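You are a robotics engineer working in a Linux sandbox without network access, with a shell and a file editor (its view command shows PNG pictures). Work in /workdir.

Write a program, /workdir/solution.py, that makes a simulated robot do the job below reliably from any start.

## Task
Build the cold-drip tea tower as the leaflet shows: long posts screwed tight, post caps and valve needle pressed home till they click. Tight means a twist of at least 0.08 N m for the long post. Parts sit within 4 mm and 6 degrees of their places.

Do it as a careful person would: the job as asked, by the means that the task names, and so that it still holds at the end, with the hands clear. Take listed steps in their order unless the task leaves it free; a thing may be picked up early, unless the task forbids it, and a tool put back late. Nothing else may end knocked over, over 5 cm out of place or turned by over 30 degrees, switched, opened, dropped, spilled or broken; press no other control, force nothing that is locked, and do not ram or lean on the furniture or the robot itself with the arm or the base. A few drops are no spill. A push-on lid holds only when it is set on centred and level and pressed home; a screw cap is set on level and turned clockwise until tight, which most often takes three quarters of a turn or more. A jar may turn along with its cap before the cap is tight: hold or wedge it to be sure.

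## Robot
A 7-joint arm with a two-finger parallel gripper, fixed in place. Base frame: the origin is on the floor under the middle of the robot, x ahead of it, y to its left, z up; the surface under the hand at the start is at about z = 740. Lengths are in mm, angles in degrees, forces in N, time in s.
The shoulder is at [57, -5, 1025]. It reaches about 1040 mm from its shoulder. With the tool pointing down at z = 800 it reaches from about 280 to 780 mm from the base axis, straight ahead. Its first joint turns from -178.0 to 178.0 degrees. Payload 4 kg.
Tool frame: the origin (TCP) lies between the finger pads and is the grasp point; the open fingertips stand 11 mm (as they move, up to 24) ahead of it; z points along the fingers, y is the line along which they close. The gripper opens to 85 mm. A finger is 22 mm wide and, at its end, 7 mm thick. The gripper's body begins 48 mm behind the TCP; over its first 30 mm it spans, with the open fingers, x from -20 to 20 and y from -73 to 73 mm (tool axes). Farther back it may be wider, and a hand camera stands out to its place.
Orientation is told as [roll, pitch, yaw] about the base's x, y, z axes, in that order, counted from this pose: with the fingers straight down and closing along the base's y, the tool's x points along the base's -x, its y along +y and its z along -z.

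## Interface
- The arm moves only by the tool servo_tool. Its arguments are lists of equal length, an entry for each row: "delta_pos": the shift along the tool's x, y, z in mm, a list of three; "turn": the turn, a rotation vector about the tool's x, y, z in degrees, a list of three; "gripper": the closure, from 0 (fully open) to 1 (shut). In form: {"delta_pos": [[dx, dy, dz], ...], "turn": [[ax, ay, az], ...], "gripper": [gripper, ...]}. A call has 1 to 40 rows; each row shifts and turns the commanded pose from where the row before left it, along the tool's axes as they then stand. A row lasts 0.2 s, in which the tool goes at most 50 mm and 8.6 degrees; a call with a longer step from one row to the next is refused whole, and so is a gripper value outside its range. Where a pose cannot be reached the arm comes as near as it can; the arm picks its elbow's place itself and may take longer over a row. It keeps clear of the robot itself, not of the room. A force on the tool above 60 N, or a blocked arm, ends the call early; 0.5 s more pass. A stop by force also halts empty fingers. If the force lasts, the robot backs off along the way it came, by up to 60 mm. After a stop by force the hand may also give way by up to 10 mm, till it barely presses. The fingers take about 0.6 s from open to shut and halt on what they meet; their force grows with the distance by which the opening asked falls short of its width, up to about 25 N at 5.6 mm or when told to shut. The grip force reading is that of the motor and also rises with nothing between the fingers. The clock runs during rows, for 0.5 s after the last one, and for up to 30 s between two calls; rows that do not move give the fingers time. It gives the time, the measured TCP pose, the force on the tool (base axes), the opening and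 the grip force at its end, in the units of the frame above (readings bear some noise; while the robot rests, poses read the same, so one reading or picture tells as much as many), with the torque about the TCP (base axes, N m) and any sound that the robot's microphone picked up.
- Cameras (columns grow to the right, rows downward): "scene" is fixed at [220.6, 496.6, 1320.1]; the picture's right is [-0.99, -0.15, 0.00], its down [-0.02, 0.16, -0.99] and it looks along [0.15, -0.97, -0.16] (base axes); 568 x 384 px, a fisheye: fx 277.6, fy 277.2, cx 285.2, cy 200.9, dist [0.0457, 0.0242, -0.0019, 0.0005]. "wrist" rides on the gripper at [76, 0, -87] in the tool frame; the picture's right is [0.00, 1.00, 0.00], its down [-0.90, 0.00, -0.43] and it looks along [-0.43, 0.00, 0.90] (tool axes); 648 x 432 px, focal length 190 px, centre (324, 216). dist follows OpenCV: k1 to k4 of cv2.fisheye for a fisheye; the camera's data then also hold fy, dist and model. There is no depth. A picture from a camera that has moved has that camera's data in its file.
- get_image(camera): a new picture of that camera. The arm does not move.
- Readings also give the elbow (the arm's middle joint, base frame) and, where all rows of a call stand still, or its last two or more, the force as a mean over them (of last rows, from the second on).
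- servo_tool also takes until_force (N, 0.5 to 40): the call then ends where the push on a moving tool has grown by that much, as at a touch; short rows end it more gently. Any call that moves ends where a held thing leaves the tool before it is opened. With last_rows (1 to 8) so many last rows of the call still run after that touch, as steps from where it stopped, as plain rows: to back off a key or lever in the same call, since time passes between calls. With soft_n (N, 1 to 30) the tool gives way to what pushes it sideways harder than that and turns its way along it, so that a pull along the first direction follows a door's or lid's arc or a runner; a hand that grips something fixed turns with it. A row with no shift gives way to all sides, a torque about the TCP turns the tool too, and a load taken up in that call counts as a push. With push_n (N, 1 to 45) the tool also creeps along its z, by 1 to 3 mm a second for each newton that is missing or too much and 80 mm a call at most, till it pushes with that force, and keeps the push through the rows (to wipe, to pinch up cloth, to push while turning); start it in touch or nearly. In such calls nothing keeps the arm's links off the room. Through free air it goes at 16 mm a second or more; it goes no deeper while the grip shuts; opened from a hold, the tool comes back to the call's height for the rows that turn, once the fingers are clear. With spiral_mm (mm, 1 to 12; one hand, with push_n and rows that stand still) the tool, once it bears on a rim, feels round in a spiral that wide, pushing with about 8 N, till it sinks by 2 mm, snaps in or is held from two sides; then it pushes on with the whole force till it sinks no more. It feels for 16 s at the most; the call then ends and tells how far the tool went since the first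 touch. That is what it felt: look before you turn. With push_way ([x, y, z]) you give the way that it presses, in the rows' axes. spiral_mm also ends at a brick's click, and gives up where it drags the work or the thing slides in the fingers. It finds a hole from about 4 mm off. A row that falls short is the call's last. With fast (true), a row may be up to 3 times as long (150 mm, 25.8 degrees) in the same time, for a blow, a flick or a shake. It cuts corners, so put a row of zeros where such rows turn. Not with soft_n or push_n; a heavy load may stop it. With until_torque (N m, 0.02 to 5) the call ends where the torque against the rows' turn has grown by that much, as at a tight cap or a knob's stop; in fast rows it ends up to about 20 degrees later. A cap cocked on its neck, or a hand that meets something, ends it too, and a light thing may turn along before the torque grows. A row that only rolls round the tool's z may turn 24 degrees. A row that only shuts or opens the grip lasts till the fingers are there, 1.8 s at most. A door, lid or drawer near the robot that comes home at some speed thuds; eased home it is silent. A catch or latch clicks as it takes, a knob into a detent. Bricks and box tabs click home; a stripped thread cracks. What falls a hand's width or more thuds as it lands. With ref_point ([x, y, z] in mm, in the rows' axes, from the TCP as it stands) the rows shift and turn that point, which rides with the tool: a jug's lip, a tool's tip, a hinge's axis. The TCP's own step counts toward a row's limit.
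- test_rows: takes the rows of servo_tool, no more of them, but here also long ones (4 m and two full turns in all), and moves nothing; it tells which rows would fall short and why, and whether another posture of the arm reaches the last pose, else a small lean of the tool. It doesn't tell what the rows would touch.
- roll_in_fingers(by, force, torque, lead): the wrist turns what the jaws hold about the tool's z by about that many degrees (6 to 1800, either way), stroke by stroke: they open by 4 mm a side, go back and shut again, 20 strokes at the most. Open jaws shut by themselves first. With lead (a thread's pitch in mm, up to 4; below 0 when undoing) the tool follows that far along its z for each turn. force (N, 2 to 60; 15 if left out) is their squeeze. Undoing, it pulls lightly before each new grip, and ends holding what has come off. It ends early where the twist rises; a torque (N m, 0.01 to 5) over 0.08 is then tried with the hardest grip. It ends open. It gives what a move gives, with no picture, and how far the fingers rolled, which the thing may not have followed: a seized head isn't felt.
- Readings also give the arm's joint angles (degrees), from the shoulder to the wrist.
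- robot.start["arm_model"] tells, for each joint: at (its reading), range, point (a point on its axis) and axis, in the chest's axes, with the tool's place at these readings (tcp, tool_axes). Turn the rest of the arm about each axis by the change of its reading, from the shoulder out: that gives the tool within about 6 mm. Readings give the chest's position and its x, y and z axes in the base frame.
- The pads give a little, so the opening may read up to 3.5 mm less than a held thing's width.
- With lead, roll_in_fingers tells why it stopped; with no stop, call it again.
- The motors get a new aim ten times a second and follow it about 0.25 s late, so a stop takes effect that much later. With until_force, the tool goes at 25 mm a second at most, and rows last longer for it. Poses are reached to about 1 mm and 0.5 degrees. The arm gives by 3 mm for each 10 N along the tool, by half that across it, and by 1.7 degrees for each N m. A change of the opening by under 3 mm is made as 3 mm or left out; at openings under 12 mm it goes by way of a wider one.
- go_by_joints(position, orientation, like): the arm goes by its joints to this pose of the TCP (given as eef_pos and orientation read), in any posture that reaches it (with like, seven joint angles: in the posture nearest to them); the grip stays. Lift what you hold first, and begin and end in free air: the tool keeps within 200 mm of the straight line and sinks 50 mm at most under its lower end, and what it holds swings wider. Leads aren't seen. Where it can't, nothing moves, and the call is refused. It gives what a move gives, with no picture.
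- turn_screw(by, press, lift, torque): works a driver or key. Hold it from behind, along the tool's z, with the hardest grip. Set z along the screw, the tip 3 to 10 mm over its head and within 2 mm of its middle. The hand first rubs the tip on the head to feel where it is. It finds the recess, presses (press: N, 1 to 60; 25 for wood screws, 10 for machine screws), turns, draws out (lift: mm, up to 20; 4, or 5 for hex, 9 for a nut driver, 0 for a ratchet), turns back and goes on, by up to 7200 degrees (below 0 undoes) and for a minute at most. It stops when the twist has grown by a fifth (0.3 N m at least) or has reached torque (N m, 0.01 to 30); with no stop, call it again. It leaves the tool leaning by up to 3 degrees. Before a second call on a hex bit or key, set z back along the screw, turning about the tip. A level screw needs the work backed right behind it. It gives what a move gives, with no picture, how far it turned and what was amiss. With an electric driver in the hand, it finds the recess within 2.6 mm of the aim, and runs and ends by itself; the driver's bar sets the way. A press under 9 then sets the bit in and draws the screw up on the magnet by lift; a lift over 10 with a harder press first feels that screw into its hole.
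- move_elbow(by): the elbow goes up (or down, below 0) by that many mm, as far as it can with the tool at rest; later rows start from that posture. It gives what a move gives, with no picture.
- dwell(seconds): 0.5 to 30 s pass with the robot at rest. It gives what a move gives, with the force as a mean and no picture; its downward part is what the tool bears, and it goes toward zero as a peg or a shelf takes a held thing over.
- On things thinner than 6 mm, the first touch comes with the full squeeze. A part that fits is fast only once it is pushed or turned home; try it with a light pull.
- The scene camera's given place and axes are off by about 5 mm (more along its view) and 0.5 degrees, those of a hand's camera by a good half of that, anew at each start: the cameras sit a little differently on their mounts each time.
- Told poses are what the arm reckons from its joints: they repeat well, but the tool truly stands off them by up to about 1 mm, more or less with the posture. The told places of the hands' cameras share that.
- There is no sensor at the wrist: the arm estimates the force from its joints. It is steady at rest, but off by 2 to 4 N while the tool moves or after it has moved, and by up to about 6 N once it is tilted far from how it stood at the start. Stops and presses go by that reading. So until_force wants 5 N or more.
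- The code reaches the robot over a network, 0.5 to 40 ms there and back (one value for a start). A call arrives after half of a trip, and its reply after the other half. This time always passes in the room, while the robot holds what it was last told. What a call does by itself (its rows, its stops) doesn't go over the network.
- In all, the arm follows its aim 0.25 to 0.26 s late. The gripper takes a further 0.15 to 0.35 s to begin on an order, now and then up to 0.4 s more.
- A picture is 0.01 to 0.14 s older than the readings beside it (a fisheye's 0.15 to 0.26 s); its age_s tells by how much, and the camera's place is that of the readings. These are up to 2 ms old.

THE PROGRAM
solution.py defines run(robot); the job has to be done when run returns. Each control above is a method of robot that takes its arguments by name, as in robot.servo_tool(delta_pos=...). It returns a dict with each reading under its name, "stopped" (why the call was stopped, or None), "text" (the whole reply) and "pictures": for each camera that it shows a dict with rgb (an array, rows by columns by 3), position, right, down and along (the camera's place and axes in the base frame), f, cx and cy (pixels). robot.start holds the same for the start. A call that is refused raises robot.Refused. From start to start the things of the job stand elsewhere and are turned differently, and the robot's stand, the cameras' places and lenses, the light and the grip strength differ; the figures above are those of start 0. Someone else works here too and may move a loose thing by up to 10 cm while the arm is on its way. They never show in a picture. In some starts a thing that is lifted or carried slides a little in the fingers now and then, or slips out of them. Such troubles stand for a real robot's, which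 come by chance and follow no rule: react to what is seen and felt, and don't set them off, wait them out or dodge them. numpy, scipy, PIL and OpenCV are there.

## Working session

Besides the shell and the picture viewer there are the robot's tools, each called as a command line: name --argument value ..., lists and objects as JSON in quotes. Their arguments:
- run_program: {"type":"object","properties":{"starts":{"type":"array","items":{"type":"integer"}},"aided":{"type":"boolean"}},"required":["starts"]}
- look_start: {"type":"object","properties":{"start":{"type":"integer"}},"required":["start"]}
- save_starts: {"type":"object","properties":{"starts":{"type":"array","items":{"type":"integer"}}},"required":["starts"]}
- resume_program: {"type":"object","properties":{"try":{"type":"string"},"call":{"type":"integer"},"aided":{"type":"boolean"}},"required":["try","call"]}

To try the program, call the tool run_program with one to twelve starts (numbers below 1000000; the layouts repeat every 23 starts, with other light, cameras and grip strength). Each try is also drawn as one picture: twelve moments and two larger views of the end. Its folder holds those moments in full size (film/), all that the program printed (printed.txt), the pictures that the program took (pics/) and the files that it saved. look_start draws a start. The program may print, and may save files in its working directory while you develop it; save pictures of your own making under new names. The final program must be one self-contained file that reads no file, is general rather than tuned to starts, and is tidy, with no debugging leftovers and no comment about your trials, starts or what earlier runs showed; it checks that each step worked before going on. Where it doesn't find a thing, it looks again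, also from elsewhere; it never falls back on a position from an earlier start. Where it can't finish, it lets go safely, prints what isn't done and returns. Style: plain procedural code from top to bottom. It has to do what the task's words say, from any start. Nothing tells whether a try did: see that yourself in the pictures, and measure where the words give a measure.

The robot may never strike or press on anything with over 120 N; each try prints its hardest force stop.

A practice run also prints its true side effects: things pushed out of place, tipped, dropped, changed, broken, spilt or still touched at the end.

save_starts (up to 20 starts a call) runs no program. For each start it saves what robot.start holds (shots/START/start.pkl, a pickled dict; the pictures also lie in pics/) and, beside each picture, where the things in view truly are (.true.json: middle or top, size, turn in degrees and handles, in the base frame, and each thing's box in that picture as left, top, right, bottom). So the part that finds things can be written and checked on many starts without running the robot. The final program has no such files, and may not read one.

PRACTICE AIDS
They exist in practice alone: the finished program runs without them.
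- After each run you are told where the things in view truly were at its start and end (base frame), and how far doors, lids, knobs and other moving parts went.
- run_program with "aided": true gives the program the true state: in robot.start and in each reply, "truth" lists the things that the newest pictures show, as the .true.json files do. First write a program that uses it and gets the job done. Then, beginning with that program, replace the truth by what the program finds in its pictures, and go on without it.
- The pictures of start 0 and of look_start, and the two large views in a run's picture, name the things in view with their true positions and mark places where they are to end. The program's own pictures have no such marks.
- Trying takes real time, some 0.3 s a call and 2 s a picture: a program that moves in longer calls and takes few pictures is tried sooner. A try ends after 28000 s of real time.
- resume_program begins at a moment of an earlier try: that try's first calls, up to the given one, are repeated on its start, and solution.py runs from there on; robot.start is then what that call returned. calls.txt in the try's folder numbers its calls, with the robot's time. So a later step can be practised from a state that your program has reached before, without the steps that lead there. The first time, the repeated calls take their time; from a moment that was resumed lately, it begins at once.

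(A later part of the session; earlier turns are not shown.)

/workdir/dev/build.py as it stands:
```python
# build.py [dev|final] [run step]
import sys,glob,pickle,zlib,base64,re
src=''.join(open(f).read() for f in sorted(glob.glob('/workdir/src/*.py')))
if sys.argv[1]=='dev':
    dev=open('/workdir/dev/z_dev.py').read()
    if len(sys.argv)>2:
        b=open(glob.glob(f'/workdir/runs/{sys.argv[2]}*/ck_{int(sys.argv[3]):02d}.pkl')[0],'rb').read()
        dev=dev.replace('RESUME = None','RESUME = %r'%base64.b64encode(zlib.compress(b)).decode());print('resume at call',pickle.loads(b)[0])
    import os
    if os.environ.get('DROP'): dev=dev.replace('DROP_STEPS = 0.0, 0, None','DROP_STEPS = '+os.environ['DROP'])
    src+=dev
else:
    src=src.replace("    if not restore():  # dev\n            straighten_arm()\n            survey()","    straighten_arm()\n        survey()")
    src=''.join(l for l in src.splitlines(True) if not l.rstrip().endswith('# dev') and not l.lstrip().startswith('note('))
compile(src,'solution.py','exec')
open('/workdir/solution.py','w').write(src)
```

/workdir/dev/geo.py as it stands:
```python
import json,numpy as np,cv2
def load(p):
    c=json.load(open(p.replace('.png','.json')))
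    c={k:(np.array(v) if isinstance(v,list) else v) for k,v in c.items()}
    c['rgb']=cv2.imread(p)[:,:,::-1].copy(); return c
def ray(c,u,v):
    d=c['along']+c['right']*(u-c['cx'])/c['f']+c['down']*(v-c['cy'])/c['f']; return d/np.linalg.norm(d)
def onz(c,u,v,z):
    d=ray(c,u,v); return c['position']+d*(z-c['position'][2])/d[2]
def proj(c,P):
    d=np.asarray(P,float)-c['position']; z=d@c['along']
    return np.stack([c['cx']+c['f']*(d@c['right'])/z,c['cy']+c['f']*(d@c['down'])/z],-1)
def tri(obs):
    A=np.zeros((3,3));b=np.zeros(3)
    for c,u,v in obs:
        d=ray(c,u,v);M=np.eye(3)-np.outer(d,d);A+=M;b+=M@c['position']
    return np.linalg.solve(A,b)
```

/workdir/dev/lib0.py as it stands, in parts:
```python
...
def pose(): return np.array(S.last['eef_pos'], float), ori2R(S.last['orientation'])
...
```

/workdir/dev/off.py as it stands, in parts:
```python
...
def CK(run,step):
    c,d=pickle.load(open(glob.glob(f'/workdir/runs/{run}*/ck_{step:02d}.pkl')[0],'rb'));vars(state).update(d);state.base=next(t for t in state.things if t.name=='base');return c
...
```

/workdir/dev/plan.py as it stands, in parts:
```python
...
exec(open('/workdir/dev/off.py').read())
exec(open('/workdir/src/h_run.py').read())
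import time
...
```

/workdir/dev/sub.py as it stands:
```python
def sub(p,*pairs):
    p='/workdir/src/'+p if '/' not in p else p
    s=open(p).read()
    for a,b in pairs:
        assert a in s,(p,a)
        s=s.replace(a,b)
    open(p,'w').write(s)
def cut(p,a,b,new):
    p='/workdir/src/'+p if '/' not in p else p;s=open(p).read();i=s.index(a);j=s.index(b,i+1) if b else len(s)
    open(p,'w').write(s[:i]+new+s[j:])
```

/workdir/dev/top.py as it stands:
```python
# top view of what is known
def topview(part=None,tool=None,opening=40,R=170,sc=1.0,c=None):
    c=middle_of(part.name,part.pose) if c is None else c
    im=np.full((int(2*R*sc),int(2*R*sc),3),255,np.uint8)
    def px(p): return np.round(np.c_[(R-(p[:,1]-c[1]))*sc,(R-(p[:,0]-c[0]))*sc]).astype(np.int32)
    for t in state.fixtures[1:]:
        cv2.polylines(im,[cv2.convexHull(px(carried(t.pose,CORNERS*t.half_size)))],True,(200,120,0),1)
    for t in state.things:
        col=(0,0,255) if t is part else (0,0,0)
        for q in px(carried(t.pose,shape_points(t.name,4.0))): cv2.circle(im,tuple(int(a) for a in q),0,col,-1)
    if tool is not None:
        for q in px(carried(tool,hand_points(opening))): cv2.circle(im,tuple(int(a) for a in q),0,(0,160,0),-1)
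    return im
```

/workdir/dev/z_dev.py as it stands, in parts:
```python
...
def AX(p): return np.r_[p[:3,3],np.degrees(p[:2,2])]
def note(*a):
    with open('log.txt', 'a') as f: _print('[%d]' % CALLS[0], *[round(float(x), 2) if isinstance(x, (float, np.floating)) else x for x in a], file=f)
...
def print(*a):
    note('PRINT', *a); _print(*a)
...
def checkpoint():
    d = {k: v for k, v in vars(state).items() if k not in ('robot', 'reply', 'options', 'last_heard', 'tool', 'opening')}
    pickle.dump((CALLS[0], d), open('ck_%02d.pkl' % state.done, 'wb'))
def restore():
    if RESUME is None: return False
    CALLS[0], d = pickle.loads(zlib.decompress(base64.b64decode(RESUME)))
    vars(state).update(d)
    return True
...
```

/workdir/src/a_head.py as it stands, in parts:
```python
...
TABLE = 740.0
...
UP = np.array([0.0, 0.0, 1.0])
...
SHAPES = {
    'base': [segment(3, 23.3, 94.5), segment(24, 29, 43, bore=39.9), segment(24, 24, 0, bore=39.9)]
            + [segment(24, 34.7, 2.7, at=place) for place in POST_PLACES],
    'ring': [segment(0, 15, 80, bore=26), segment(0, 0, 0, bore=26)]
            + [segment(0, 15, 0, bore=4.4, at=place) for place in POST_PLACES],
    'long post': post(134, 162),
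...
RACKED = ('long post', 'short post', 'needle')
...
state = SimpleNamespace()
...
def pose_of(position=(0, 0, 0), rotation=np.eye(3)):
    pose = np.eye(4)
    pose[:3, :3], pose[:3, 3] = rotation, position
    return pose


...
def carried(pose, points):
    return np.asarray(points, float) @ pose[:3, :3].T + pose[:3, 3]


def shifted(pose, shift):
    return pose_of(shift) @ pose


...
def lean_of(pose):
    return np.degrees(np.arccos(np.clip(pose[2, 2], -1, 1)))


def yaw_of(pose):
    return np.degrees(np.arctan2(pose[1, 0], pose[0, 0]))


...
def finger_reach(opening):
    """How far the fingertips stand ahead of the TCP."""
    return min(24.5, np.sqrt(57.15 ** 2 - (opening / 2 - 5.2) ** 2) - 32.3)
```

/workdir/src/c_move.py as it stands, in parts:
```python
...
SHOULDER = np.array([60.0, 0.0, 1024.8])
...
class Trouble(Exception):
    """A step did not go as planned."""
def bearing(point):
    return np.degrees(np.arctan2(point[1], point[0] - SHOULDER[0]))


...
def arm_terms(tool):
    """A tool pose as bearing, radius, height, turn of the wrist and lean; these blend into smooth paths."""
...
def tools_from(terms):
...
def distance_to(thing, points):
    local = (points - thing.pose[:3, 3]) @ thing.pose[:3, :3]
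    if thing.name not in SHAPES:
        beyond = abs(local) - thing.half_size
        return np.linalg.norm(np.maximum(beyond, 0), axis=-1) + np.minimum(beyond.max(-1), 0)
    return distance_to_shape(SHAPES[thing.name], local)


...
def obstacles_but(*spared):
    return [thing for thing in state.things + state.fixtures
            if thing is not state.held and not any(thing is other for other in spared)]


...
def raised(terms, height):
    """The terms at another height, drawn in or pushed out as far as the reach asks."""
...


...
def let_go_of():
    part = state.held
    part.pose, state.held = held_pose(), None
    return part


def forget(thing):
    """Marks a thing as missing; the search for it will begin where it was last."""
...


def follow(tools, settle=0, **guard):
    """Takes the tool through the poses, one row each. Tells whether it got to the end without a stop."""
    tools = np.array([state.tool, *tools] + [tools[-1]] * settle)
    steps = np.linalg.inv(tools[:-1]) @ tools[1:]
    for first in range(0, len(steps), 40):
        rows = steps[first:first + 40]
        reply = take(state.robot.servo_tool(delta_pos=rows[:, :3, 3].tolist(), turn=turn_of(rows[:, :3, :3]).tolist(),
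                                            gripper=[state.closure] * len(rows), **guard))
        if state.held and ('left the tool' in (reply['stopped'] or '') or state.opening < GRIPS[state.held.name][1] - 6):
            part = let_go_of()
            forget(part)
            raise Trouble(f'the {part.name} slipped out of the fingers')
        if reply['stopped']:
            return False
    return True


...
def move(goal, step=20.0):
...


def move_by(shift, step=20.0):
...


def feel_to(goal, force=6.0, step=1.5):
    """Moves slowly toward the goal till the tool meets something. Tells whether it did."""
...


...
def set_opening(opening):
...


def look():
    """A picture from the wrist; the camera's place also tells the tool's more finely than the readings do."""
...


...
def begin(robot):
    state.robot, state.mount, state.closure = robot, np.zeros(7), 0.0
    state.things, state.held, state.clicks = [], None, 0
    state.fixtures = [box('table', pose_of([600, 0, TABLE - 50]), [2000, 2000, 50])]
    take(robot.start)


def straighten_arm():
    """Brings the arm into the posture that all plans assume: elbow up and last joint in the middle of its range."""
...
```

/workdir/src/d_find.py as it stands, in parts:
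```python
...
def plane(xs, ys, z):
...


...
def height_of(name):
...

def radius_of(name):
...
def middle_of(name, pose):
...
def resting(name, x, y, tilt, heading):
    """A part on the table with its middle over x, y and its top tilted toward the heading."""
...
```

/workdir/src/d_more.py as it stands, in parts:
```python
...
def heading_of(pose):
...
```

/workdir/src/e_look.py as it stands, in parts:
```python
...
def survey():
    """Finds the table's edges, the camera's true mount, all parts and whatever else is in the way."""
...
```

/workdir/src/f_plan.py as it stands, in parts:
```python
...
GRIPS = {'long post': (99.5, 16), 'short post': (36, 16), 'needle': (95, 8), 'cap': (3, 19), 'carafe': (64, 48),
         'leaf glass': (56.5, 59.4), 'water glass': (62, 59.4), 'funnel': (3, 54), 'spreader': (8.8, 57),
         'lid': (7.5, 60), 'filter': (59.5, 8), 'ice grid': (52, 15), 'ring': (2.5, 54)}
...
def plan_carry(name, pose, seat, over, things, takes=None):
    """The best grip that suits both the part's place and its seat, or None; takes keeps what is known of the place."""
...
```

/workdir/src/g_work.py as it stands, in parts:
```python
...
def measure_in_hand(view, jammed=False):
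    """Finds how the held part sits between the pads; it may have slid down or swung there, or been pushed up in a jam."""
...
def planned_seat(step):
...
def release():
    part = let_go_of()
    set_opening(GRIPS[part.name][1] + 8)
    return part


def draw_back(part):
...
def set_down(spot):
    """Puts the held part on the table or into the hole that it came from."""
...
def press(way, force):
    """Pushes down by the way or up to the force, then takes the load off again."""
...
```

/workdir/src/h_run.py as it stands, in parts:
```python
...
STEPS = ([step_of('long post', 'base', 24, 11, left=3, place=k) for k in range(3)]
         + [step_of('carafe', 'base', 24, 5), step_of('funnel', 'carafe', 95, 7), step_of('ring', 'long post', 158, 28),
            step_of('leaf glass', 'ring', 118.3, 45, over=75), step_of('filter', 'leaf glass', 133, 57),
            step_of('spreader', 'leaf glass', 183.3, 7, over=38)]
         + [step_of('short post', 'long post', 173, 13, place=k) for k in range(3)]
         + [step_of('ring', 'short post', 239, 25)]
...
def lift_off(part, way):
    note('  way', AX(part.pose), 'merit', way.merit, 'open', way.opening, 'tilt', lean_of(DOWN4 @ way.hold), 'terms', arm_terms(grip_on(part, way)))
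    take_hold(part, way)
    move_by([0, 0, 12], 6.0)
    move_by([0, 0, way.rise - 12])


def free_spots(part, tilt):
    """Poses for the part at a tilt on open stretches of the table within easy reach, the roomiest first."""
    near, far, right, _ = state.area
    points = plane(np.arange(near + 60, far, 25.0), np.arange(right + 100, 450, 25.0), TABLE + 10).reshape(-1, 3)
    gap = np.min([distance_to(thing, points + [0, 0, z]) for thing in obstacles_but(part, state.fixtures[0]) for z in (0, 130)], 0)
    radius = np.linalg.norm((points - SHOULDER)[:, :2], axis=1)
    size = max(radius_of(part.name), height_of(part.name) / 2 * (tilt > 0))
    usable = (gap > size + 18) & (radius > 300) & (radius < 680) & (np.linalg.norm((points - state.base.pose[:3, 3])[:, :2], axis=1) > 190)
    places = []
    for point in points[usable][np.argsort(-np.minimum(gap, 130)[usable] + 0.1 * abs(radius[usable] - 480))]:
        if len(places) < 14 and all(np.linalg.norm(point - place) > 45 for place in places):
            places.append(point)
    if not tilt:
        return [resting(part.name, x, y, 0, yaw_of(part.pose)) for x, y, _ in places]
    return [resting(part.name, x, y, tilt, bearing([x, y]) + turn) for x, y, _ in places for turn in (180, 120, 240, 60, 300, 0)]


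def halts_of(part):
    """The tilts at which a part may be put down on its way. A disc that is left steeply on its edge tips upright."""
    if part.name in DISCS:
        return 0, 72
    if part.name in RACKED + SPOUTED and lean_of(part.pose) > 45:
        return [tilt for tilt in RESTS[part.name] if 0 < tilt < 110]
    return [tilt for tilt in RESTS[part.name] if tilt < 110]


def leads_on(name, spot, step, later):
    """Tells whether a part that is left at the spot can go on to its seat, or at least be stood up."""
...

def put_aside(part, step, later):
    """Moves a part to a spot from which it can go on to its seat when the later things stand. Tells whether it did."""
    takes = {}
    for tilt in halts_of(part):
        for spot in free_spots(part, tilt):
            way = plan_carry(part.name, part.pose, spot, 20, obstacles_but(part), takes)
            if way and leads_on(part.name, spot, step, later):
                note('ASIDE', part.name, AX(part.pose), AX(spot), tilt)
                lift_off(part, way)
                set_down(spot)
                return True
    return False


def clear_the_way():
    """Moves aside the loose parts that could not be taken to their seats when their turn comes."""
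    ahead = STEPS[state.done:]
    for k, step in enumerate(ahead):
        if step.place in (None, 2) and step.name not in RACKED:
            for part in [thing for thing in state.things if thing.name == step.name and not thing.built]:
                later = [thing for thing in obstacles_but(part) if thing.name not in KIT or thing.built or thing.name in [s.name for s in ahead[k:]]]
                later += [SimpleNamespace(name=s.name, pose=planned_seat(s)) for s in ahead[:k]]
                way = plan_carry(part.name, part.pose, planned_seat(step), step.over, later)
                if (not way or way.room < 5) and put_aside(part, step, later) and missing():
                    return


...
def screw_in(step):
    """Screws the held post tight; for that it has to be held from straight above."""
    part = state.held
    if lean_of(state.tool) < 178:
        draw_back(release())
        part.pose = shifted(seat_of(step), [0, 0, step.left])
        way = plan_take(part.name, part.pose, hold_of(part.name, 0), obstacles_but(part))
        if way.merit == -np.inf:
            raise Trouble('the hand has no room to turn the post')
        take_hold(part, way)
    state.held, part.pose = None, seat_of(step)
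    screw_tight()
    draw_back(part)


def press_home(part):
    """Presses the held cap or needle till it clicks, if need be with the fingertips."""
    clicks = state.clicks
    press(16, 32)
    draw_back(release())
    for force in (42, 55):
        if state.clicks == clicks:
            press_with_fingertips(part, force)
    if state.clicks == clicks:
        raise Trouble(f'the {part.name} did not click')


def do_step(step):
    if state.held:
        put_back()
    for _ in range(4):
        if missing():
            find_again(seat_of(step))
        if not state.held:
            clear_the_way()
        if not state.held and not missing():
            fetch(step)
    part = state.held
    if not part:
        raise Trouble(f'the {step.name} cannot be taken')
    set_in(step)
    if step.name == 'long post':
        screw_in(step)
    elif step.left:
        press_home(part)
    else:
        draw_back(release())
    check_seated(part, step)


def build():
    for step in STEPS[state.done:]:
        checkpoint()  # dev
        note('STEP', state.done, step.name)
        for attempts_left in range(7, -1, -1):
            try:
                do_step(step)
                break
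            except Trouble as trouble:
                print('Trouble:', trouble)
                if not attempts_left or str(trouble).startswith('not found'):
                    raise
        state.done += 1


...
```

```bash
cd /workdir && cat src/d_find.py src/d_more.py
```

```text
# ---------------------------------------------------------------- finding things

KIT = {'base': 1, 'ring': 2, 'long post': 3, 'short post': 3, 'needle': 1, 'carafe': 1, 'leaf glass': 1,
       'water glass': 1, 'funnel': 1, 'spreader': 1, 'lid': 1, 'filter': 1, 'ice grid': 1, 'cap': 3}
MATERIAL = {'base': 'wood', 'ring': 'wood', 'lid': 'wood', 'long post': 'brass', 'short post': 'brass',
            'needle': 'copper', 'carafe': 'glass', 'leaf glass': 'glass', 'water glass': 'glass',
            'funnel': 'grey', 'filter': 'grey', 'ice grid': 'grey', 'spreader': 'green', 'cap': 'black'}
# The tilts at which a part can rest on the table.
RESTS = {'ring': (0,), 'long post': (0, 90), 'short post': (0, 90), 'needle': (90,), 'cap': (0, 90, 125, 180),
         'carafe': (0, 90, 106.6, 180), 'leaf glass': (0, 83.7, 180), 'water glass': (0, 90, 180), 'funnel': (0, 180),
         'spreader': (0, 180), 'lid': (0, 180), 'filter': (0, 104), 'ice grid': (0, 106)}
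CELL = 3.0


def hues(image):
    """Red and blue against green, and brightness, all as logarithms."""
    logs = np.log(cv2.GaussianBlur(image, (0, 0), 0.7) + 4)
    return np.stack([logs[..., 0] - logs[..., 1], logs[..., 2] - logs[..., 1], logs.mean(-1)], -1)


def plane(xs, ys, z):
    return np.stack([*np.meshgrid(xs, ys, indexing='ij'), np.full((len(xs), len(ys)), z)], -1)


def table_hue(view):
    points = plane(np.arange(350, 850, 8), np.arange(-450, 450, 8), TABLE).reshape(-1, 3)
    found = sample(hues(view.image), project(view, points[in_sight(view, points)])[None])[0]
    alike = np.linalg.norm((found[::20, None] - found[None]) * [1, 1, 0.1], axis=2) < 0.03
    return np.median(found[alike[alike.sum(1).argmax()]], 0)


def material_in(view, material):
    """For each pixel, how much it looks like the material, from 0 to 1."""
    if material not in view.masks:
        red, blue, light = np.moveaxis(hues(view.image) - state.table_hue, 2, 0)

        def over(value, width=0.03):
            return np.clip(0.5 + value / width, 0, 1)

        view.masks.update(
            table=over(0.04 - np.hypot(red, 0.8 * blue), 0.015) * over(light + 0.8, 0.2),
            wood=over(red - 0.06) * over(blue + 1.1 * red + 0.06) * over(-0.1 - light, 0.2),
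            pale=over(red - 0.05) * over(-blue - 0.1) * over(blue + 0.6) * over(light + 0.7, 0.2) * over(-blue - red),
            brass=over(-blue - 0.55, 0.2) * over(red - 0.03) * over(-0.42 * blue - red + 0.05, 0.1),
            copper=over(red - 0.36, 0.1) * over(red + 0.5 * blue, 0.1),
            glass=over(-red - 0.035, 0.02) * over(red + 0.22) * over(blue + 0.01) * over(0.2 - blue) * over(light + 0.85, 0.2),
            grey=over(blue - 0.06) * over(0.01 - red) * over(light + 1.1, 0.2),
            green=over(-red - 0.22, 0.1) * over(0.05 - blue),
            black=over(-0.6 - light, 0.3) * over(0.1 - red) * over(blue + 0.08))
        around = cv2.medianBlur(np.clip(160 + 80 * light, 0, 255).astype(np.uint8), 61) / 80 - 2
        mirrored = over(around - light - 0.14, 0.1) * over(0.12 - red, 0.06) * over(red + 0.12) * over(light + 1.5, 0.2)
        view.masks['any wood'] = np.maximum(view.masks['wood'], view.masks['pale'])
        view.masks['steel'] = np.maximum(view.masks['grey'], mirrored).astype(np.float32)
    return view.masks[material]


def material_of(name, fallen):
    """Upright steel looks grey; on its side it mirrors the table and only stands out as darker."""
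    return 'steel' if fallen and name in ('filter', 'ice grid') else MATERIAL[name]


def open_pixels(view):
    """The pixels that the gripper does not cover."""
    if 'open' not in view.masks:
        height, width = view.image.shape[:2]
        rays = (plane(np.arange(0, height, 4), np.arange(0, width, 4), 0)[..., 1::-1] + 1.5 - view.centre) / view.f
        far = carried(view.camera, 400 * np.dstack([rays, np.ones(rays.shape[:2])]))
        free = ~behind_gripper(view, far.reshape(-1, 3)).reshape(rays.shape[:2])
        free = cv2.erode(free.astype(np.float32), np.ones((3, 3)), borderValue=1)
        view.masks['open'] = cv2.resize(free, (width, height), interpolation=cv2.INTER_NEAREST)
    return view.masks['open']


def shown(view, points):
    return sample(open_pixels(view), project(view, points)) * (in_camera(view, points)[..., 2] > 20)


def material_at(views, material, points, doubt=0.05):
    """The share of the views that show the material at each point; near views count more."""
    total = weights = np.zeros(points.shape[:-1])
    for view in views:
        weight = shown(view, points) / (1 + (np.linalg.norm(points[..., :2] - view.camera[:2, 3], axis=-1) / 330) ** 4)
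        total, weights = total + weight * sample(material_in(view, material), project(view, points)), weights + weight
    return total / (weights + doubt)


def bare_table(views, points):
    """Where the table shows on a grid of points; specks and prints of its colour do not count."""
    bare = cv2.morphologyEx((material_at(views, 'table', points) > 0.25).astype(np.uint8), cv2.MORPH_OPEN, np.ones((3, 3)))
    _, labels, sizes, _ = cv2.connectedComponentsWithStats(bare, connectivity=4)
    return (bare > 0) & (sizes[labels, cv2.CC_STAT_AREA] > 0.15 * bare.sum())


def table_edges(views):
    """The part of the table that the views show: nearest x, farthest x, rightmost y."""
    xs, ys = np.arange(100, 1250, 6.0), np.arange(-1000, 600, 6.0)
    bare = cv2.morphologyEx(bare_table(views, plane(xs, ys, TABLE)).astype(np.uint8), cv2.MORPH_OPEN, np.ones((5, 5)))
    rows, columns = xs[bare.sum(1) > 15], ys[bare.sum(0) > 15]
    if not len(rows) or not len(columns):
        raise Trouble('the table is not in sight')
    return rows[0], rows[-1], columns[0]


def disc(radius):
    offsets = span(radius + CELL, CELL)
    return np.clip((radius - np.hypot(*np.meshgrid(offsets, offsets))) / CELL + 0.5, 0, 1).astype(np.float32)


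def mean_over(image, kernel):
    return cv2.filter2D(image.astype(np.float32), -1, kernel / kernel.sum(), borderType=cv2.BORDER_CONSTANT)


def peaks(scores, xs, ys, apart, count, least):
    found, scores = [], scores.copy()
    while len(found) < count and scores.max() > least:
        row, column = np.unravel_index(scores.argmax(), scores.shape)
        found.append((xs[row], ys[column]))
        scores[np.hypot(xs[:, None] - xs[row], ys - ys[column]) < apart] = 0
    return found


def height_of(name):
    return max(piece.z1 for piece in SHAPES[name])


def radius_of(name):
    return max(piece.r0 for piece in SHAPES[name])


def middle_of(name, pose):
    return carried(pose, [0, 0, height_of(name) / 2])


def sections(name):
    """A few heights at which a standing part shows well, with its radius there."""
    heights = {'base': [15], 'ring': [9], 'filter': [2], 'ice grid': [2], 'cap': [9], 'long post': [50, 90, 125],
               'short post': [35, 60], 'needle': [45, 75, 105]}.get(name, [22, 45, 65] if name in GLASSES else [12])
    return [(z, next(piece.r0 for piece in SHAPES[name] if piece.z0 <= z <= piece.z1)) for z in heights]


def resting(name, x, y, tilt, heading):
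    """A part on the table with its middle over x, y and its top tilted toward the heading."""
    pose = standing(0, 0, 0, heading) @ pose_of(rotation=turn_by([0, tilt, 0]))
    lowest = carried(pose, shape_points(name, 2.0))[:, 2].min()
    return shifted(pose, [*(np.array([x, y]) - middle_of(name, pose)[:2]), TABLE - lowest])


def nearest_views(views, point, count):
    useful = [view for view in views if in_sight(view, point[None], border=12)[0]]
    return sorted(useful, key=lambda view: np.linalg.norm(view.camera[:3, 3] - point))[:count]


def body_points(name):
    """Points that show the part's material from any side."""
    points = []
    for z, radius in sections(name):
        angle = np.linspace(0, 2 * np.pi, 12, endpoint=False)
        points.append(np.c_[0.68 * radius * np.cos(angle), 0.68 * radius * np.sin(angle), z + 0 * angle])
    return np.concatenate(points)


def silhouette(view, name, pose):
    mask = np.zeros(view.image.shape[:2], np.uint8)
    angle = np.linspace(0, 2 * np.pi, 24, endpoint=False)
    circle = np.c_[np.cos(angle), np.sin(angle)]
    for piece in SHAPES[name]:
        rims = carried(pose, np.r_[np.c_[piece.at + piece.r0 * circle, piece.z0 + 0 * angle],
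                                   np.c_[piece.at + piece.r1 * circle, piece.z1 + 0 * angle]])
        if in_camera(view, rims)[:, 2].min() > 10:
            cv2.fillConvexPoly(mask, cv2.convexHull(np.round(16 * project(view, rims)).astype(np.int32)), 1, shift=4)
    return mask


def colour_match(views, name, pose, covers=()):
    """How much of the part's silhouette shows its material, how much of a band round it does, and how much of that is wood."""
    sums = np.zeros((3, 2))
    for view in views:
        free = open_pixels(view) > 0
        for cover in covers:
            if behind_shape(carried(pose, body_points(name)), view.camera[:3, 3], SHAPES[cover[0]], cover[1], 0).any():
                free &= silhouette(view, *cover) == 0
        body = silhouette(view, name, pose)
        core, near, far = (cv2.erode(body, np.ones((3, 3))), *(cv2.dilate(body, np.ones((k, k))) for k in (3, 9)))
        own = material_of(name, lean_of(pose) > 20)
        for row, (material, region) in enumerate(((own, core > 0), (own, far > near), ('any wood', far > near))):
            values = material_in(view, material)[region & free]
            sums[row] += values.sum(), len(values)
    return sums[:, 0] / (sums[:, 1] + 10)


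def likeness(views, name, pose, share, covers=()):
    """How like the part the pictures look at the pose, from 0 to 1; share tells of its outline.

    Glass and bare steel show weaker outlines, and glass loses its hue in front of wood.
    """
    inside, outside, wood = colour_match(views, name, pose, covers)
    faint = material_of(name, lean_of(pose) > 20) in ('glass', 'steel')
    due = max(0.3, 0.9 - wood) if name in GLASSES else 0.6
    return min(1.0, share * (1.5 if faint else 1)) * min(1.0, inside / due) * (1 - 0.8 * outside)


def turned_to_marks(views, name, pose, covers=()):
    """Turns the base or a ring about its axis till its three studs or holes lie on those in the pictures."""
    tries = [pose @ standing(0, 0, 0, yaw) for yaw in range(-60, 60, 12)]
    return max((search(views, name + ' marks', pose, {5: span(6, 0.5)}, pose, covers) for pose in tries), key=lambda pair: pair[1])[0]


def settle(views, name, pose, reach, covers=()):
    """Fits a part that rests about at the pose. Gives the pose and how like the part it looks, from 0 to 1."""
    frame = pose_of(middle_of(name, pose))
    pose, _ = search(views, name, pose, {0: span(reach, 1.5), 1: span(reach, 1.5)}, frame, covers)
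    on_side = 10 < lean_of(pose) < 170
    pose, share = fit(views, name, pose, np.array([3, 3, 0, 0, 0, 3 if on_side else 0]), frame, covers, (2, 1.5, 1))
    if name in ('base', 'ring'):
        pose = turned_to_marks(views, name, pose, covers)
        pose, share = fit(views, name, pose, np.array([2, 2, 0, 0, 0, 2]), covers=covers, windows=(1.5, 1))
    return pose, likeness(views, name, pose, share, covers)


def candidates(views, name, xs, ys, free, layers):
    """Poses in which the part may stand or lie, with how like the part each looks."""
    def layer(z):
        if (MATERIAL[name], z) not in layers:
            layers[MATERIAL[name], z] = material_at(views, MATERIAL[name], plane(xs, ys, z))
        return layers[MATERIAL[name], z]

    foot = RACK_FLOOR if name in RACKED else TABLE
    scores = np.mean([1.6 * mean_over(layer(foot + z), disc(radius)) - mean_over(layer(foot + z), disc(1.25 * radius + 6))
                      for z, radius in sections(name)], 0)
    scores *= (scores >= cv2.dilate(scores, np.ones((3, 3)))) & free
    pale = material_at(views, 'pale', plane(xs, ys, RACK_TOP)) if name in RACKED + SPOUTED else None
    count = {'brass': 10, 'grey': 6, 'glass': 6, 'black': 8}.get(MATERIAL[name], KIT[name] + 2)
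    on_rack = mean_over(pale, disc(24)) > 0.25 if name in RACKED else 1
    poses = [standing(x, y, foot) for x, y in peaks(scores * on_rack, xs, ys, max(1.2 * radius_of(name), 15), count, 0.2)]
    if name in SPOUTED:
        poses += [standing(x, y, HOLDER_FLOOR) for x, y in peaks(scores * (mean_over(pale, disc(60)) > 0.12), xs, ys, 30, 4, 0.05)]
    found = [settle(nearest_views(views, middle_of(name, pose), 4), name, pose, 9) for pose in poses]
    if name in SPOUTED:
        for x, y in peaks(mean_over(layer(TABLE + 28), disc(30)) * free, xs, ys, 28, 7, 0.55):
            near = nearest_views(views, np.array([x, y, TABLE + 28]), 4)
            tries = [search(near, name, resting(name, x, y, RESTS[name][1], yaw), {0: span(15, 3), 1: span(15, 3)}) for yaw in range(0, 360, 12)]
            tries.sort(key=lambda pair: -pair[1] * colour_match(near, name, pair[0])[0] ** 2)
            for pose, _ in tries[:3]:
                pose, _ = search(near, name, pose, {0: span(3, 1.5), 1: span(3, 1.5), 5: span(8, 2)}, pose_of(middle_of(name, pose)))
                found.append(settle(near, name, pose, 0))
    return [SimpleNamespace(name=name, pose=pose, likeness=alike, built=False) for pose, alike in found]


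def overlap(one, other):
    return min(distance_to(a, carried(b.pose, np.r_[body_points(b.name), [[0, 0, height_of(b.name) / 2]]])).min()
               for a, b in ((one, other), (other, one))) < 1


def find_parts(views, wanted, area, known=(), least=0.47, hints=None):
    """The best-looking set of parts in the area (x from, x to, y from, y to); wanted gives the count for each name.

    With a list of hints, which are poses worth a try, the parts may also have fallen.
    """
    xs, ys = np.arange(*area[:2], CELL), np.arange(*area[2:], CELL)
    points = plane(xs, ys, TABLE + 30)
    backs = [thing for thing in state.fixtures if thing.name in ('wall', 'leaflet')]
    gap = np.min([np.minimum(distance_to(thing, points), distance_to(thing, points + [0, 0, 130]) + 30) for thing in backs], 0)
    layers, chosen = {}, []
    options = [option for name in wanted for option in candidates(views, name, xs, ys, gap > min(radius_of(name), 28), layers)]
    if hints is not None:
        options += [option for name in wanted for option in fallen_options(views, name, area, hints)]
    state.options = options  # dev
    for option in sorted(options, key=lambda option: -option.likeness):
        if (option.likeness > least and sum(part.name == option.name for part in chosen) < wanted[option.name]
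                and not any(overlap(option, part) for part in [*chosen, *known])
                and all(distance_to(thing, carried(option.pose, body_points(option.name))).min() > -12 for thing in backs)):
            chosen.append(option)
    return chosen


def find_leaflets(views, near, far, right):
    """The leaflets' stands, as slabs that lean back from where the bare table ends."""
    xs, ys = np.arange(near + 300, far, CELL), np.arange(right, 900, CELL)
    points = plane(xs, ys, TABLE + 4)
    taken = ~bare_table(views, points)
    for thing in state.things:
        taken &= distance_to(thing, points) > 12
    taken = cv2.morphologyEx(taken.astype(np.uint8), cv2.MORPH_OPEN, np.ones((33, 33)), borderValue=0)
    slabs = []
    for first in range(0, len(ys), 15):
        rows = np.flatnonzero(taken[:, first:first + 15].any(1))
        if len(rows):
            pose = pose_of([xs[rows[0]], ys[first] + 21, TABLE], turn_by([0, 30, 0])) @ pose_of([60, 0, 155])
            slabs.append(box('leaflet', pose, [60, 23, 160]))
    return slabs


def find_other_things(views, area):
    """Whatever else covers the table, as boxes: the pale wooden rack and holder are low, the rest may be higher."""
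    xs, ys = np.arange(*area[:2], CELL), np.arange(*area[2:], CELL)
    points = plane(xs, ys, TABLE + 10)
    pale = material_at(views, 'pale', points) > 0.4
    taken = ~bare_table(views, points) & (np.max([shown(view, points) for view in views], 0) > 0.5)
    for thing in state.things + state.fixtures[1:]:
        if thing.name not in RACKED:
            taken &= np.min([distance_to(thing, points + [0, 0, z]) for z in (0, 45, 200)], 0) > np.where(pale, 0, 14)
    count, labels = cv2.connectedComponents(cv2.morphologyEx(taken.astype(np.uint8), cv2.MORPH_OPEN, disc(13).round().astype(np.uint8)))
    boxes = []
    for label in range(1, count):
        middle, size, yaw = cv2.minAreaRect(points[labels == label][:, :2].astype(np.float32))
        if max(size) > 80:
            height = 30 if pale[labels == label].mean() > 0.5 else 80
            boxes.append(box('other', standing(*middle, TABLE + height / 2, yaw), [size[0] / 2, size[1] / 2, height / 2]))
    return boxes


# ---------------------------------------------------------------- finding a part that has fallen

def solid_points(name, grown, count):
    """Points spread over the part's surface after it is grown or shrunk, relative to its middle."""
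    solid = [segment(piece.z0, piece.z1, piece.r0, piece.r1, piece.bore * (name == 'ring')) for piece in SHAPES[name]]
    reach = np.array([radius_of(name), radius_of(name), height_of(name) / 2]) + 8
    points = np.random.default_rng(0).uniform(-reach, reach, (60000, 3))
    distance = distance_to_shape(solid, points + [0, 0, height_of(name) / 2])
    return points[np.argsort(abs(distance - grown))[:count]]


def stray_material(views, name, area):
    """How much each cell of the space over the area shows the part's material where no known part accounts for it.

    Gives the place of the first cell and the cells' values.
    """
    tops = [bounds_of(part)[1][2] + 40 for part in state.things if part.built and area[3] - area[2] < 600]
    heights = np.arange(TABLE - 6, max([TABLE + max(height_of(name) + 30, 90)] + tops), CELL)
    unexplained = []
    for view in views:
        free = open_pixels(view).copy()
        for thing in state.things:
            if MATERIAL[thing.name] == MATERIAL[name] or MATERIAL[name] == 'grey' and thing.name not in RACKED:
                free[cv2.dilate(silhouette(view, thing.name, thing.pose), np.ones((4, 4))) > 0] = 0
        material_in(view, 'table')
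        unexplained.append(SimpleNamespace(**{**vars(view), 'masks': {**view.masks, 'open': free}}))
    xs, ys = np.arange(*area[:2], CELL), np.arange(*area[2:], CELL)
    values = np.stack([material_at(unexplained, material_of(name, True), plane(xs, ys, z), 0.5) * (z > TABLE) for z in heights], -1)
    return np.array([xs[0], ys[0], heights[0]]), np.pad(values[1:-1, 1:-1, 1:-1], 1)


def climb(scores_of, pose, middle, reach, turn):
    """Improves a pose by ever smaller random moves about the part's middle. Gives it with its score."""
    random = np.random.default_rng(0)
    for shrink in 0.72 ** np.arange(7):
        steps = np.r_[np.zeros((1, 6)), random.normal(size=(120, 6)) * shrink * [reach, reach, reach, turn, turn, 0]]
        moves = moves_in(pose @ pose_of(middle), steps)
        scores = scores_of(pose, moves)
        pose = moves[scores.argmax()] @ pose
    return pose, float(scores.max())


def rough_poses(views, name, area, count):
    """The poses, at any tilt, in which the part best fills the stray material."""
    corner, values = stray_material(views, name, area)
    middle = height_of(name) / 2 * UP
    inner, outer = solid_points(name, -2.0, 70) + middle, solid_points(name, 5.0, 70) + middle
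    probes, weights = np.r_[inner, outer], np.r_[np.ones(70), np.full(70, -0.8)] / 70

    def filling(pose, moves):
        poses = moves @ pose
        cells = np.round((probes @ poses[:, :3, :3].transpose(0, 2, 1) + poses[:, None, :3, 3] - corner) / CELL).astype(int)
        return values[tuple(np.moveaxis(np.clip(cells, 0, np.array(values.shape) - 1), -1, 0))] @ weights

    spots = corner + CELL * np.argwhere(values > 0.5)
    for thing in state.fixtures[1:]:
        spots = spots[distance_to(thing, spots) > (0 if thing.name == 'leaflet' else -40)]
    if not len(spots):
        return []
    random = np.random.default_rng(0)
    poses = np.tile(np.eye(4), (40000, 1, 1))
    poses[:, :3, :3] = Rotation.from_quat(random.normal(size=(len(poses), 4))).as_matrix()
    poses[:, :3, 3] = random.choice(spots, len(poses)) - (poses[:, :3, :3] @ random.choice(inner, len(poses))[..., None])[..., 0]
    turn = np.degrees(5 / max(radius_of(name), height_of(name) / 2))
    found = [climb(filling, pose, middle, 4, turn) for pose in distinct(name, poses[np.argsort(-filling(np.eye(4), poses))[:1500]], 30)]
    found.sort(key=lambda pair: -pair[1])
    state.rough = found  # dev
    best = distinct(name, [pose for pose, score in found if score > max(0.1, 0.5 * found[0][1])], count)
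    flipped = [pose @ pose_of(2 * middle, turn_by([180, 0, 0])) for pose in best]
    if name == 'ring':
        return [pose for pose in best + flipped if lean_of(pose) < 90]
    slides = pose_of() + np.outer(span(30, 2), np.eye(16)[11]).reshape(-1, 4, 4)
    return best + [(pose @ slides)[filling(np.eye(4), pose @ slides).argmax()] if radius_of(name) < 10 else pose for pose in flipped]


def distinct(name, poses, count):
    """The first poses that differ clearly from each other."""
    kept = []
    for pose in poses:
        if len(kept) < count and not any(abs(pose[:3, 2] @ other[:3, 2]) > 0.96 and np.linalg.norm(middle_of(name, pose) - middle_of(name, other)) < 12
                                         for other in kept):
            kept.append(pose)
    return kept


def heading_of(pose):
    return np.degrees(np.arctan2(pose[1, 2], pose[0, 2]))


def footing(name, pose):
    """How likely it is, from 0 to 1, that a part stays at a pose that is no rest on the table."""
    points = carried(pose, shape_points(name, 4.0))
    over_table = points[:, 2].min() - TABLE
    props = [thing for thing in obstacles_but(state.fixtures[0]) if over_table < 8 or thing.name not in ('wall', 'leaflet')]
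    gap = min(max(distance_to(thing, points).min(), -np.inf if thing.name in KIT else 0) for thing in props)
    unpropped = np.interp(over_table, [40, 90], [0.72, 0.2])
    return np.interp(gap, [-10, -4, 3, 10], [0.5, 0.93, 0.93, unpropped]) * np.interp(over_table, [-10, -2], [0.3, 1])


def fit_freely(views, name, pose):
    """Fits a part at any tilt; if it then rests on the table, it is set there exactly. Gives its pose and likeness."""
    frame, covers = pose @ pose_of(height_of(name) / 2 * UP), covers_near(middle_of(name, pose), 200)
    if name == 'ring':
        pose = turned_to_marks(views, name, fit(views, name, pose, [5, 5, 5, 10, 10, 0], frame, covers, (4, 4, 3, 2))[0], covers)
    pose, share = fit(views, name, pose, [3, 3, 3, 5, 5, 2 * (name == 'ring')], frame, covers, (3, 2, 1.5, 1, 1))
    options = [(pose, likeness(views, name, pose, share, covers) * footing(name, pose))]
    x, y, z = middle_of(name, pose)
    for tilt in RESTS[name]:
        flat = resting(name, x, y, tilt, heading_of(pose))
        if abs(tilt - lean_of(pose)) < 15 and abs(middle_of(name, flat)[2] - z) < 8:
            options.append(settle(views, name, flat, 1.5, covers))
    pose, alike = max(options, key=lambda pair: pair[1])
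    if name in RACKED:  # the outline of a rod says little of where it ends
        ends = carried(pose, np.outer([6, height_of(name) - 10], UP))
        alike *= 0.5 + min(0.5, material_at(views, MATERIAL[name], ends[None]).min())
    return pose, alike


def fallen_options(views, name, area, hints):
    """Poses in which a fallen part may rest, on the table or on other things, with how like the part each looks."""
    middle, size = height_of(name) / 2 * UP, max(radius_of(name), height_of(name) / 2)
    starts = [(pose, 1.0) for pose in hints]
    for pose in rough_poses(views, name, area, 6):
        near, covers = nearest_views(views, middle_of(name, pose), 4), covers_near(middle_of(name, pose), 200)
        starts.append(climb(lambda at, moves: outline_scores(near, name, at, moves, covers), pose, middle, 2, np.degrees(3 / size)))
        for tilt in RESTS[name]:
            if abs(tilt - lean_of(pose)) < 35 or size < 15 or size == radius_of(name):
                flat = resting(name, *middle_of(name, pose)[:2], tilt, heading_of(pose))
                ranges = {0: span(7.5, 2.5), 1: span(7.5, 2.5), 2: [0, 8, 15, 24, 30],
                          5: np.degrees(span(5 * (0 < tilt < 180), 2.5) / size)}
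                starts.append(search(near, name, flat, ranges, pose_of(middle_of(name, flat)), covers))
    fits = [fit_freely(nearest_views(views, middle_of(name, pose), 4), name, pose) for pose, _ in sorted(starts, key=lambda pair: -pair[1])[:20]]
    return [SimpleNamespace(name=name, pose=pose, likeness=alike, built=False) for pose, alike in fits]
```

```bash
cd /workdir && cat > dev/q.py <<'E'
exec(open('/workdir/dev/off.py').read())
exec(open('/workdir/dev/top.py').read())
import time
CK('033_start74',2);state.opening=85
part=[t for t in state.things if t.name=='long post' and not t.built][0]
step=STEPS[2];takes={}
print(halts_of(part))
t=time.time()
S=free_spots(part,90);print(len(S))
for spot in S[:24]:
    way=plan_carry(part.name,part.pose,spot,20,obstacles_but(part),takes)
    on=plan_carry(part.name,spot,planned_seat(step),step.over,obstacles_but(part))
    print(middle_of(part.name,spot),round(heading_of(spot)),way and round(way.merit,1),on and round(on.room,1),round(time.time()-t,1))
cv2.imwrite('v/a.png',topview(part,R=700,sc=.6,c=[600,0]))
E
python dev/q.py | head -70
```

```text
[90]
0
```

```bash
cd /workdir && cat > dev/q2.py <<'E'
exec(open('dev/sub.py').read())
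cut('h_run.py','def free_spots(part, tilt):','def halts_of(part):','''def free_spots(part, tilt):
    """Poses for the part at a tilt on open stretches of the table within easy reach, the roomiest first."""
    near, far, right, _ = state.area
    places = plane(np.arange(near + 40, far, 20.0), np.arange(right + 90, 480, 20.0), TABLE + 10).reshape(-1, 3)
    radius = np.linalg.norm((places - SHOULDER)[:, :2], axis=1)
    handy = (radius > 300) & (radius < 690) & (np.linalg.norm((places - state.base.pose[:3, 3])[:, :2], axis=1) > 170)
    places, radius, spots = places[handy], radius[handy], []
    for turn in range(0, 360, 30) if tilt else [0]:
        headings = np.radians(bearing(places.T) + turn)
        along = np.linspace(-0.5, 0.5, 5)[:, None, None] * height_of(part.name) * (tilt > 0)
        axes = places + along * np.c_[np.cos(headings), np.sin(headings), 0 * headings]
        gaps = [distance_to(thing, axes + z * UP) for thing in obstacles_but(part, state.fixtures[0]) for z in (0, 130)]
        gap = np.min(gaps + [axes[..., 0] - near], (0, 1)) - radius_of(part.name)
        merit = np.where(gap > 14, np.minimum(gap, 90) - 0.08 * abs(radius - 480) - 0.1 * abs(turn - 180), -np.inf)
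        for _ in range(5 if tilt else 14):
            k = merit.argmax()
            if merit[k] > -np.inf:
                spots.append((merit[k], resting(part.name, *places[k, :2], tilt, np.degrees(headings[k]) if tilt else yaw_of(part.pose))))
                merit[np.linalg.norm(places - places[k], axis=1) < 55] = -np.inf
    return [spot for _, spot in sorted(spots, key=lambda pair: -pair[0])]


''')
sub('h_run.py',
('''def press_home(part):
    """Presses the held cap or needle till it clicks, if need be with the fingertips."""
    clicks = state.clicks
    press(16, 32)
    draw_back(release())
    for force in (42, 55):
''','''def press_home(part, clicks):
    """Presses the held cap or needle till one more click is heard, if need be with the fingertips."""
    press(16, 32)
    draw_back(release())
    for force in (36, 40):
'''),
("    part = state.held\n    if not part:\n","    part, clicks = state.held, state.clicks\n    if not part:\n"),
("        press_home(part)\n","        press_home(part, clicks)\n"),
("    move_by([0, 0, way.rise - 12])\n","    move_by([0, 0, way.rise - 12])\n    if part.name in RACKED:\n        measure_in_hand(look())\n"),
("    part = state.held\n    spots = [spot","    part = state.held\n    measure_in_hand(look(), True)\n    spots = [spot"),
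("    if lean_of(state.tool) < 178:\n","    if lean_of(state.tool) < 178 or state.opening < 12:\n"),
('''"""Screws the held post tight; for that it has to be held from straight above."""''','''"""Screws the held post tight; for that it has to be held by its shaft and from straight above."""'''),
)
sub('g_work.py',("    set_opening(GRIPS[part.name][1] + 8)\n    return part","    set_opening(GRIPS[part.name][1] + 8)\n    return part"))
sub('c_move.py',
('''        rows = steps[first:first + 40]
''','''        rows, width = steps[first:first + 40], state.opening
'''),
('''        if state.held and ('left the tool' in (reply['stopped'] or '') or state.opening < GRIPS[state.held.name][1] - 6):
            part = let_go_of()
            forget(part)
            raise Trouble(f'the {part.name} slipped out of the fingers')
''','''        if state.held:
            check_hold(width)
'''),
('''def follow(tools, settle=0, **guard):''','''def check_hold(width):
    """Checks that the fingers still hold the part at the width that they had; a post may have slid down to its pin."""
    part = state.held
    if 'left the tool' in (state.reply['stopped'] or '') or state.opening < 3:
        forget(let_go_of())
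        raise Trouble(f'the {part.name} slipped out of the fingers')
    if state.opening < width - 4:
        tips = carried(np.linalg.inv(state.in_hand), finger_reach(width) * UP)[2]
        slides = [piece.z0 + 2 - tips for piece in SHAPES[part.name] if piece.z0 > tips and 2 * piece.r0 < state.opening + 3]
        state.in_hand = state.in_hand @ pose_of(-min(slides, default=0) * UP)
        raise Trouble(f'the {part.name} slid in the fingers')


def follow(tools, settle=0, **guard):'''))
E
python dev/q2.py && python dev/q.py
```

```text
[90]
58
[ 556.   -464.    747.94] 77 -0.6 16.9 2.2
[ 716.   -204.    747.94] 163 None 18.3 5.2
[ 476.   -204.    747.94] -116 None 11.2 5.7
[ 476.   -204.    747.94] 64 7.3 12.1 7.3
[ 696.   -164.    747.94] -134 -0.6 15.2 7.7
[ 736.   -124.    747.94] 80 6.2 11.7 9.0
[ 736.   -124.    747.94] -100 6.2 11.2 10.3
[ 496.   -524.    747.94] 40 -0.6 16.2 10.7
[ 496.   -524.    747.94] -140 7.3 7.8 12.3
[ 556.   -464.    747.94] -103 7.3 None 13.9
[ 736.   -124.    747.94] -130 -3.3 15.5 14.0
[ 516.   -504.    747.94] -168 -0.6 17.0 14.2
[ 576.   -444.    747.94] 109 None 16.6 14.9
[ 476.   -524.    747.94] 128 None 15.2 16.1
[ 696.   -164.    747.94] 46 7.3 16.1 17.8
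[ 516.   -504.    747.94] 162 None 16.8 18.2
[ 456.   -264.    747.94] -124 7.3 16.3 18.3
[ 456.   -264.    747.94] 56 7.3 12.2 19.9
[ 696.   -204.    747.94] -168 None 16.1 21.4
[ 736.   -124.    747.94] 50 7.3 None 23.2
[ 516.   -504.    747.94] 12 7.3 None 24.8
[ 476.   -324.    747.94] 142 None None 26.3
[ 556.   -444.    747.94] 48 -0.6 12.5 26.7
[ 556.   -444.    747.94] -132 7.3 16.8 27.8
```

```bash
cd /workdir && cat > dev/q2.py <<'E'
exec(open('dev/sub.py').read())
cut('h_run.py','def put_aside(part, step, later):','def clear_the_way():','''def put_aside(part, step, later):
    """Moves a part to a spot from which it can go on to its seat when the later things stand. Tells whether it did."""
    takes, options = {}, []
    for tilt, spot in ((tilt, spot) for tilt in halts_of(part) for spot in free_spots(part, tilt)):
        way = plan_carry(part.name, part.pose, spot, 20, obstacles_but(part), takes)
        if way and leads_on(part.name, spot, step, later):
            options.append((way, spot))
            if way.merit > 6 or len(options) > 4:
                break
    if options:
        way, spot = max(options, key=lambda option: option[0].merit)
        note('ASIDE', part.name, AX(part.pose), AX(spot), lean_of(spot))
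        lift_off(part, way)
        set_down(spot)
    return bool(options)


''')
cut('h_run.py','def build():',None,'''def build(robot):
    for step in STEPS[state.done:]:
        checkpoint()  # dev
        note('STEP', state.done, step.name)
        for attempts_left in range(7, -1, -1):
            try:
                do_step(step)
                break
            except (Trouble, robot.Refused) as trouble:
                print('Trouble:', trouble)
                if not attempts_left or str(trouble).startswith('not found'):
                    raise
        state.done += 1


def stand_clear(robot):
    """Sets down whatever is still held, if need be right below, and lifts the hand clear of the work."""
    def lower_and_release():
        feel_to(shifted(state.tool, [0, 0, TABLE - state.tool[2, 3]]), 6, 5.0)
        draw_back(release())

    def lift_hand():
        terms = arm_terms(state.tool)
        move(tools_from(raised(terms, max(terms[2] + 30, 1000)))[0])

    for action in (put_back, lower_and_release, lift_hand):
        try:
            if state.held or action is lift_hand:
                action()
        except (Trouble, robot.Refused) as trouble:
            print('Trouble:', trouble)


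def run(robot):
    begin(robot)
    try:
        if not restore():  # dev
            straighten_arm()
            survey()
        build(robot)
    except (Trouble, robot.Refused) as trouble:
        print('Stopped:', trouble)
        print('Not done:', ', '.join(step.name for step in STEPS[state.done:]))
    stand_clear(robot)
''')
sub('c_move.py',("state.things, state.held, state.clicks = [], None, 0","state.things, state.held, state.clicks, state.done = [], None, 0, 0"))
E
python dev/q2.py && DROP="0.2,1,None" python dev/build.py dev
```

```text
(no output)
```

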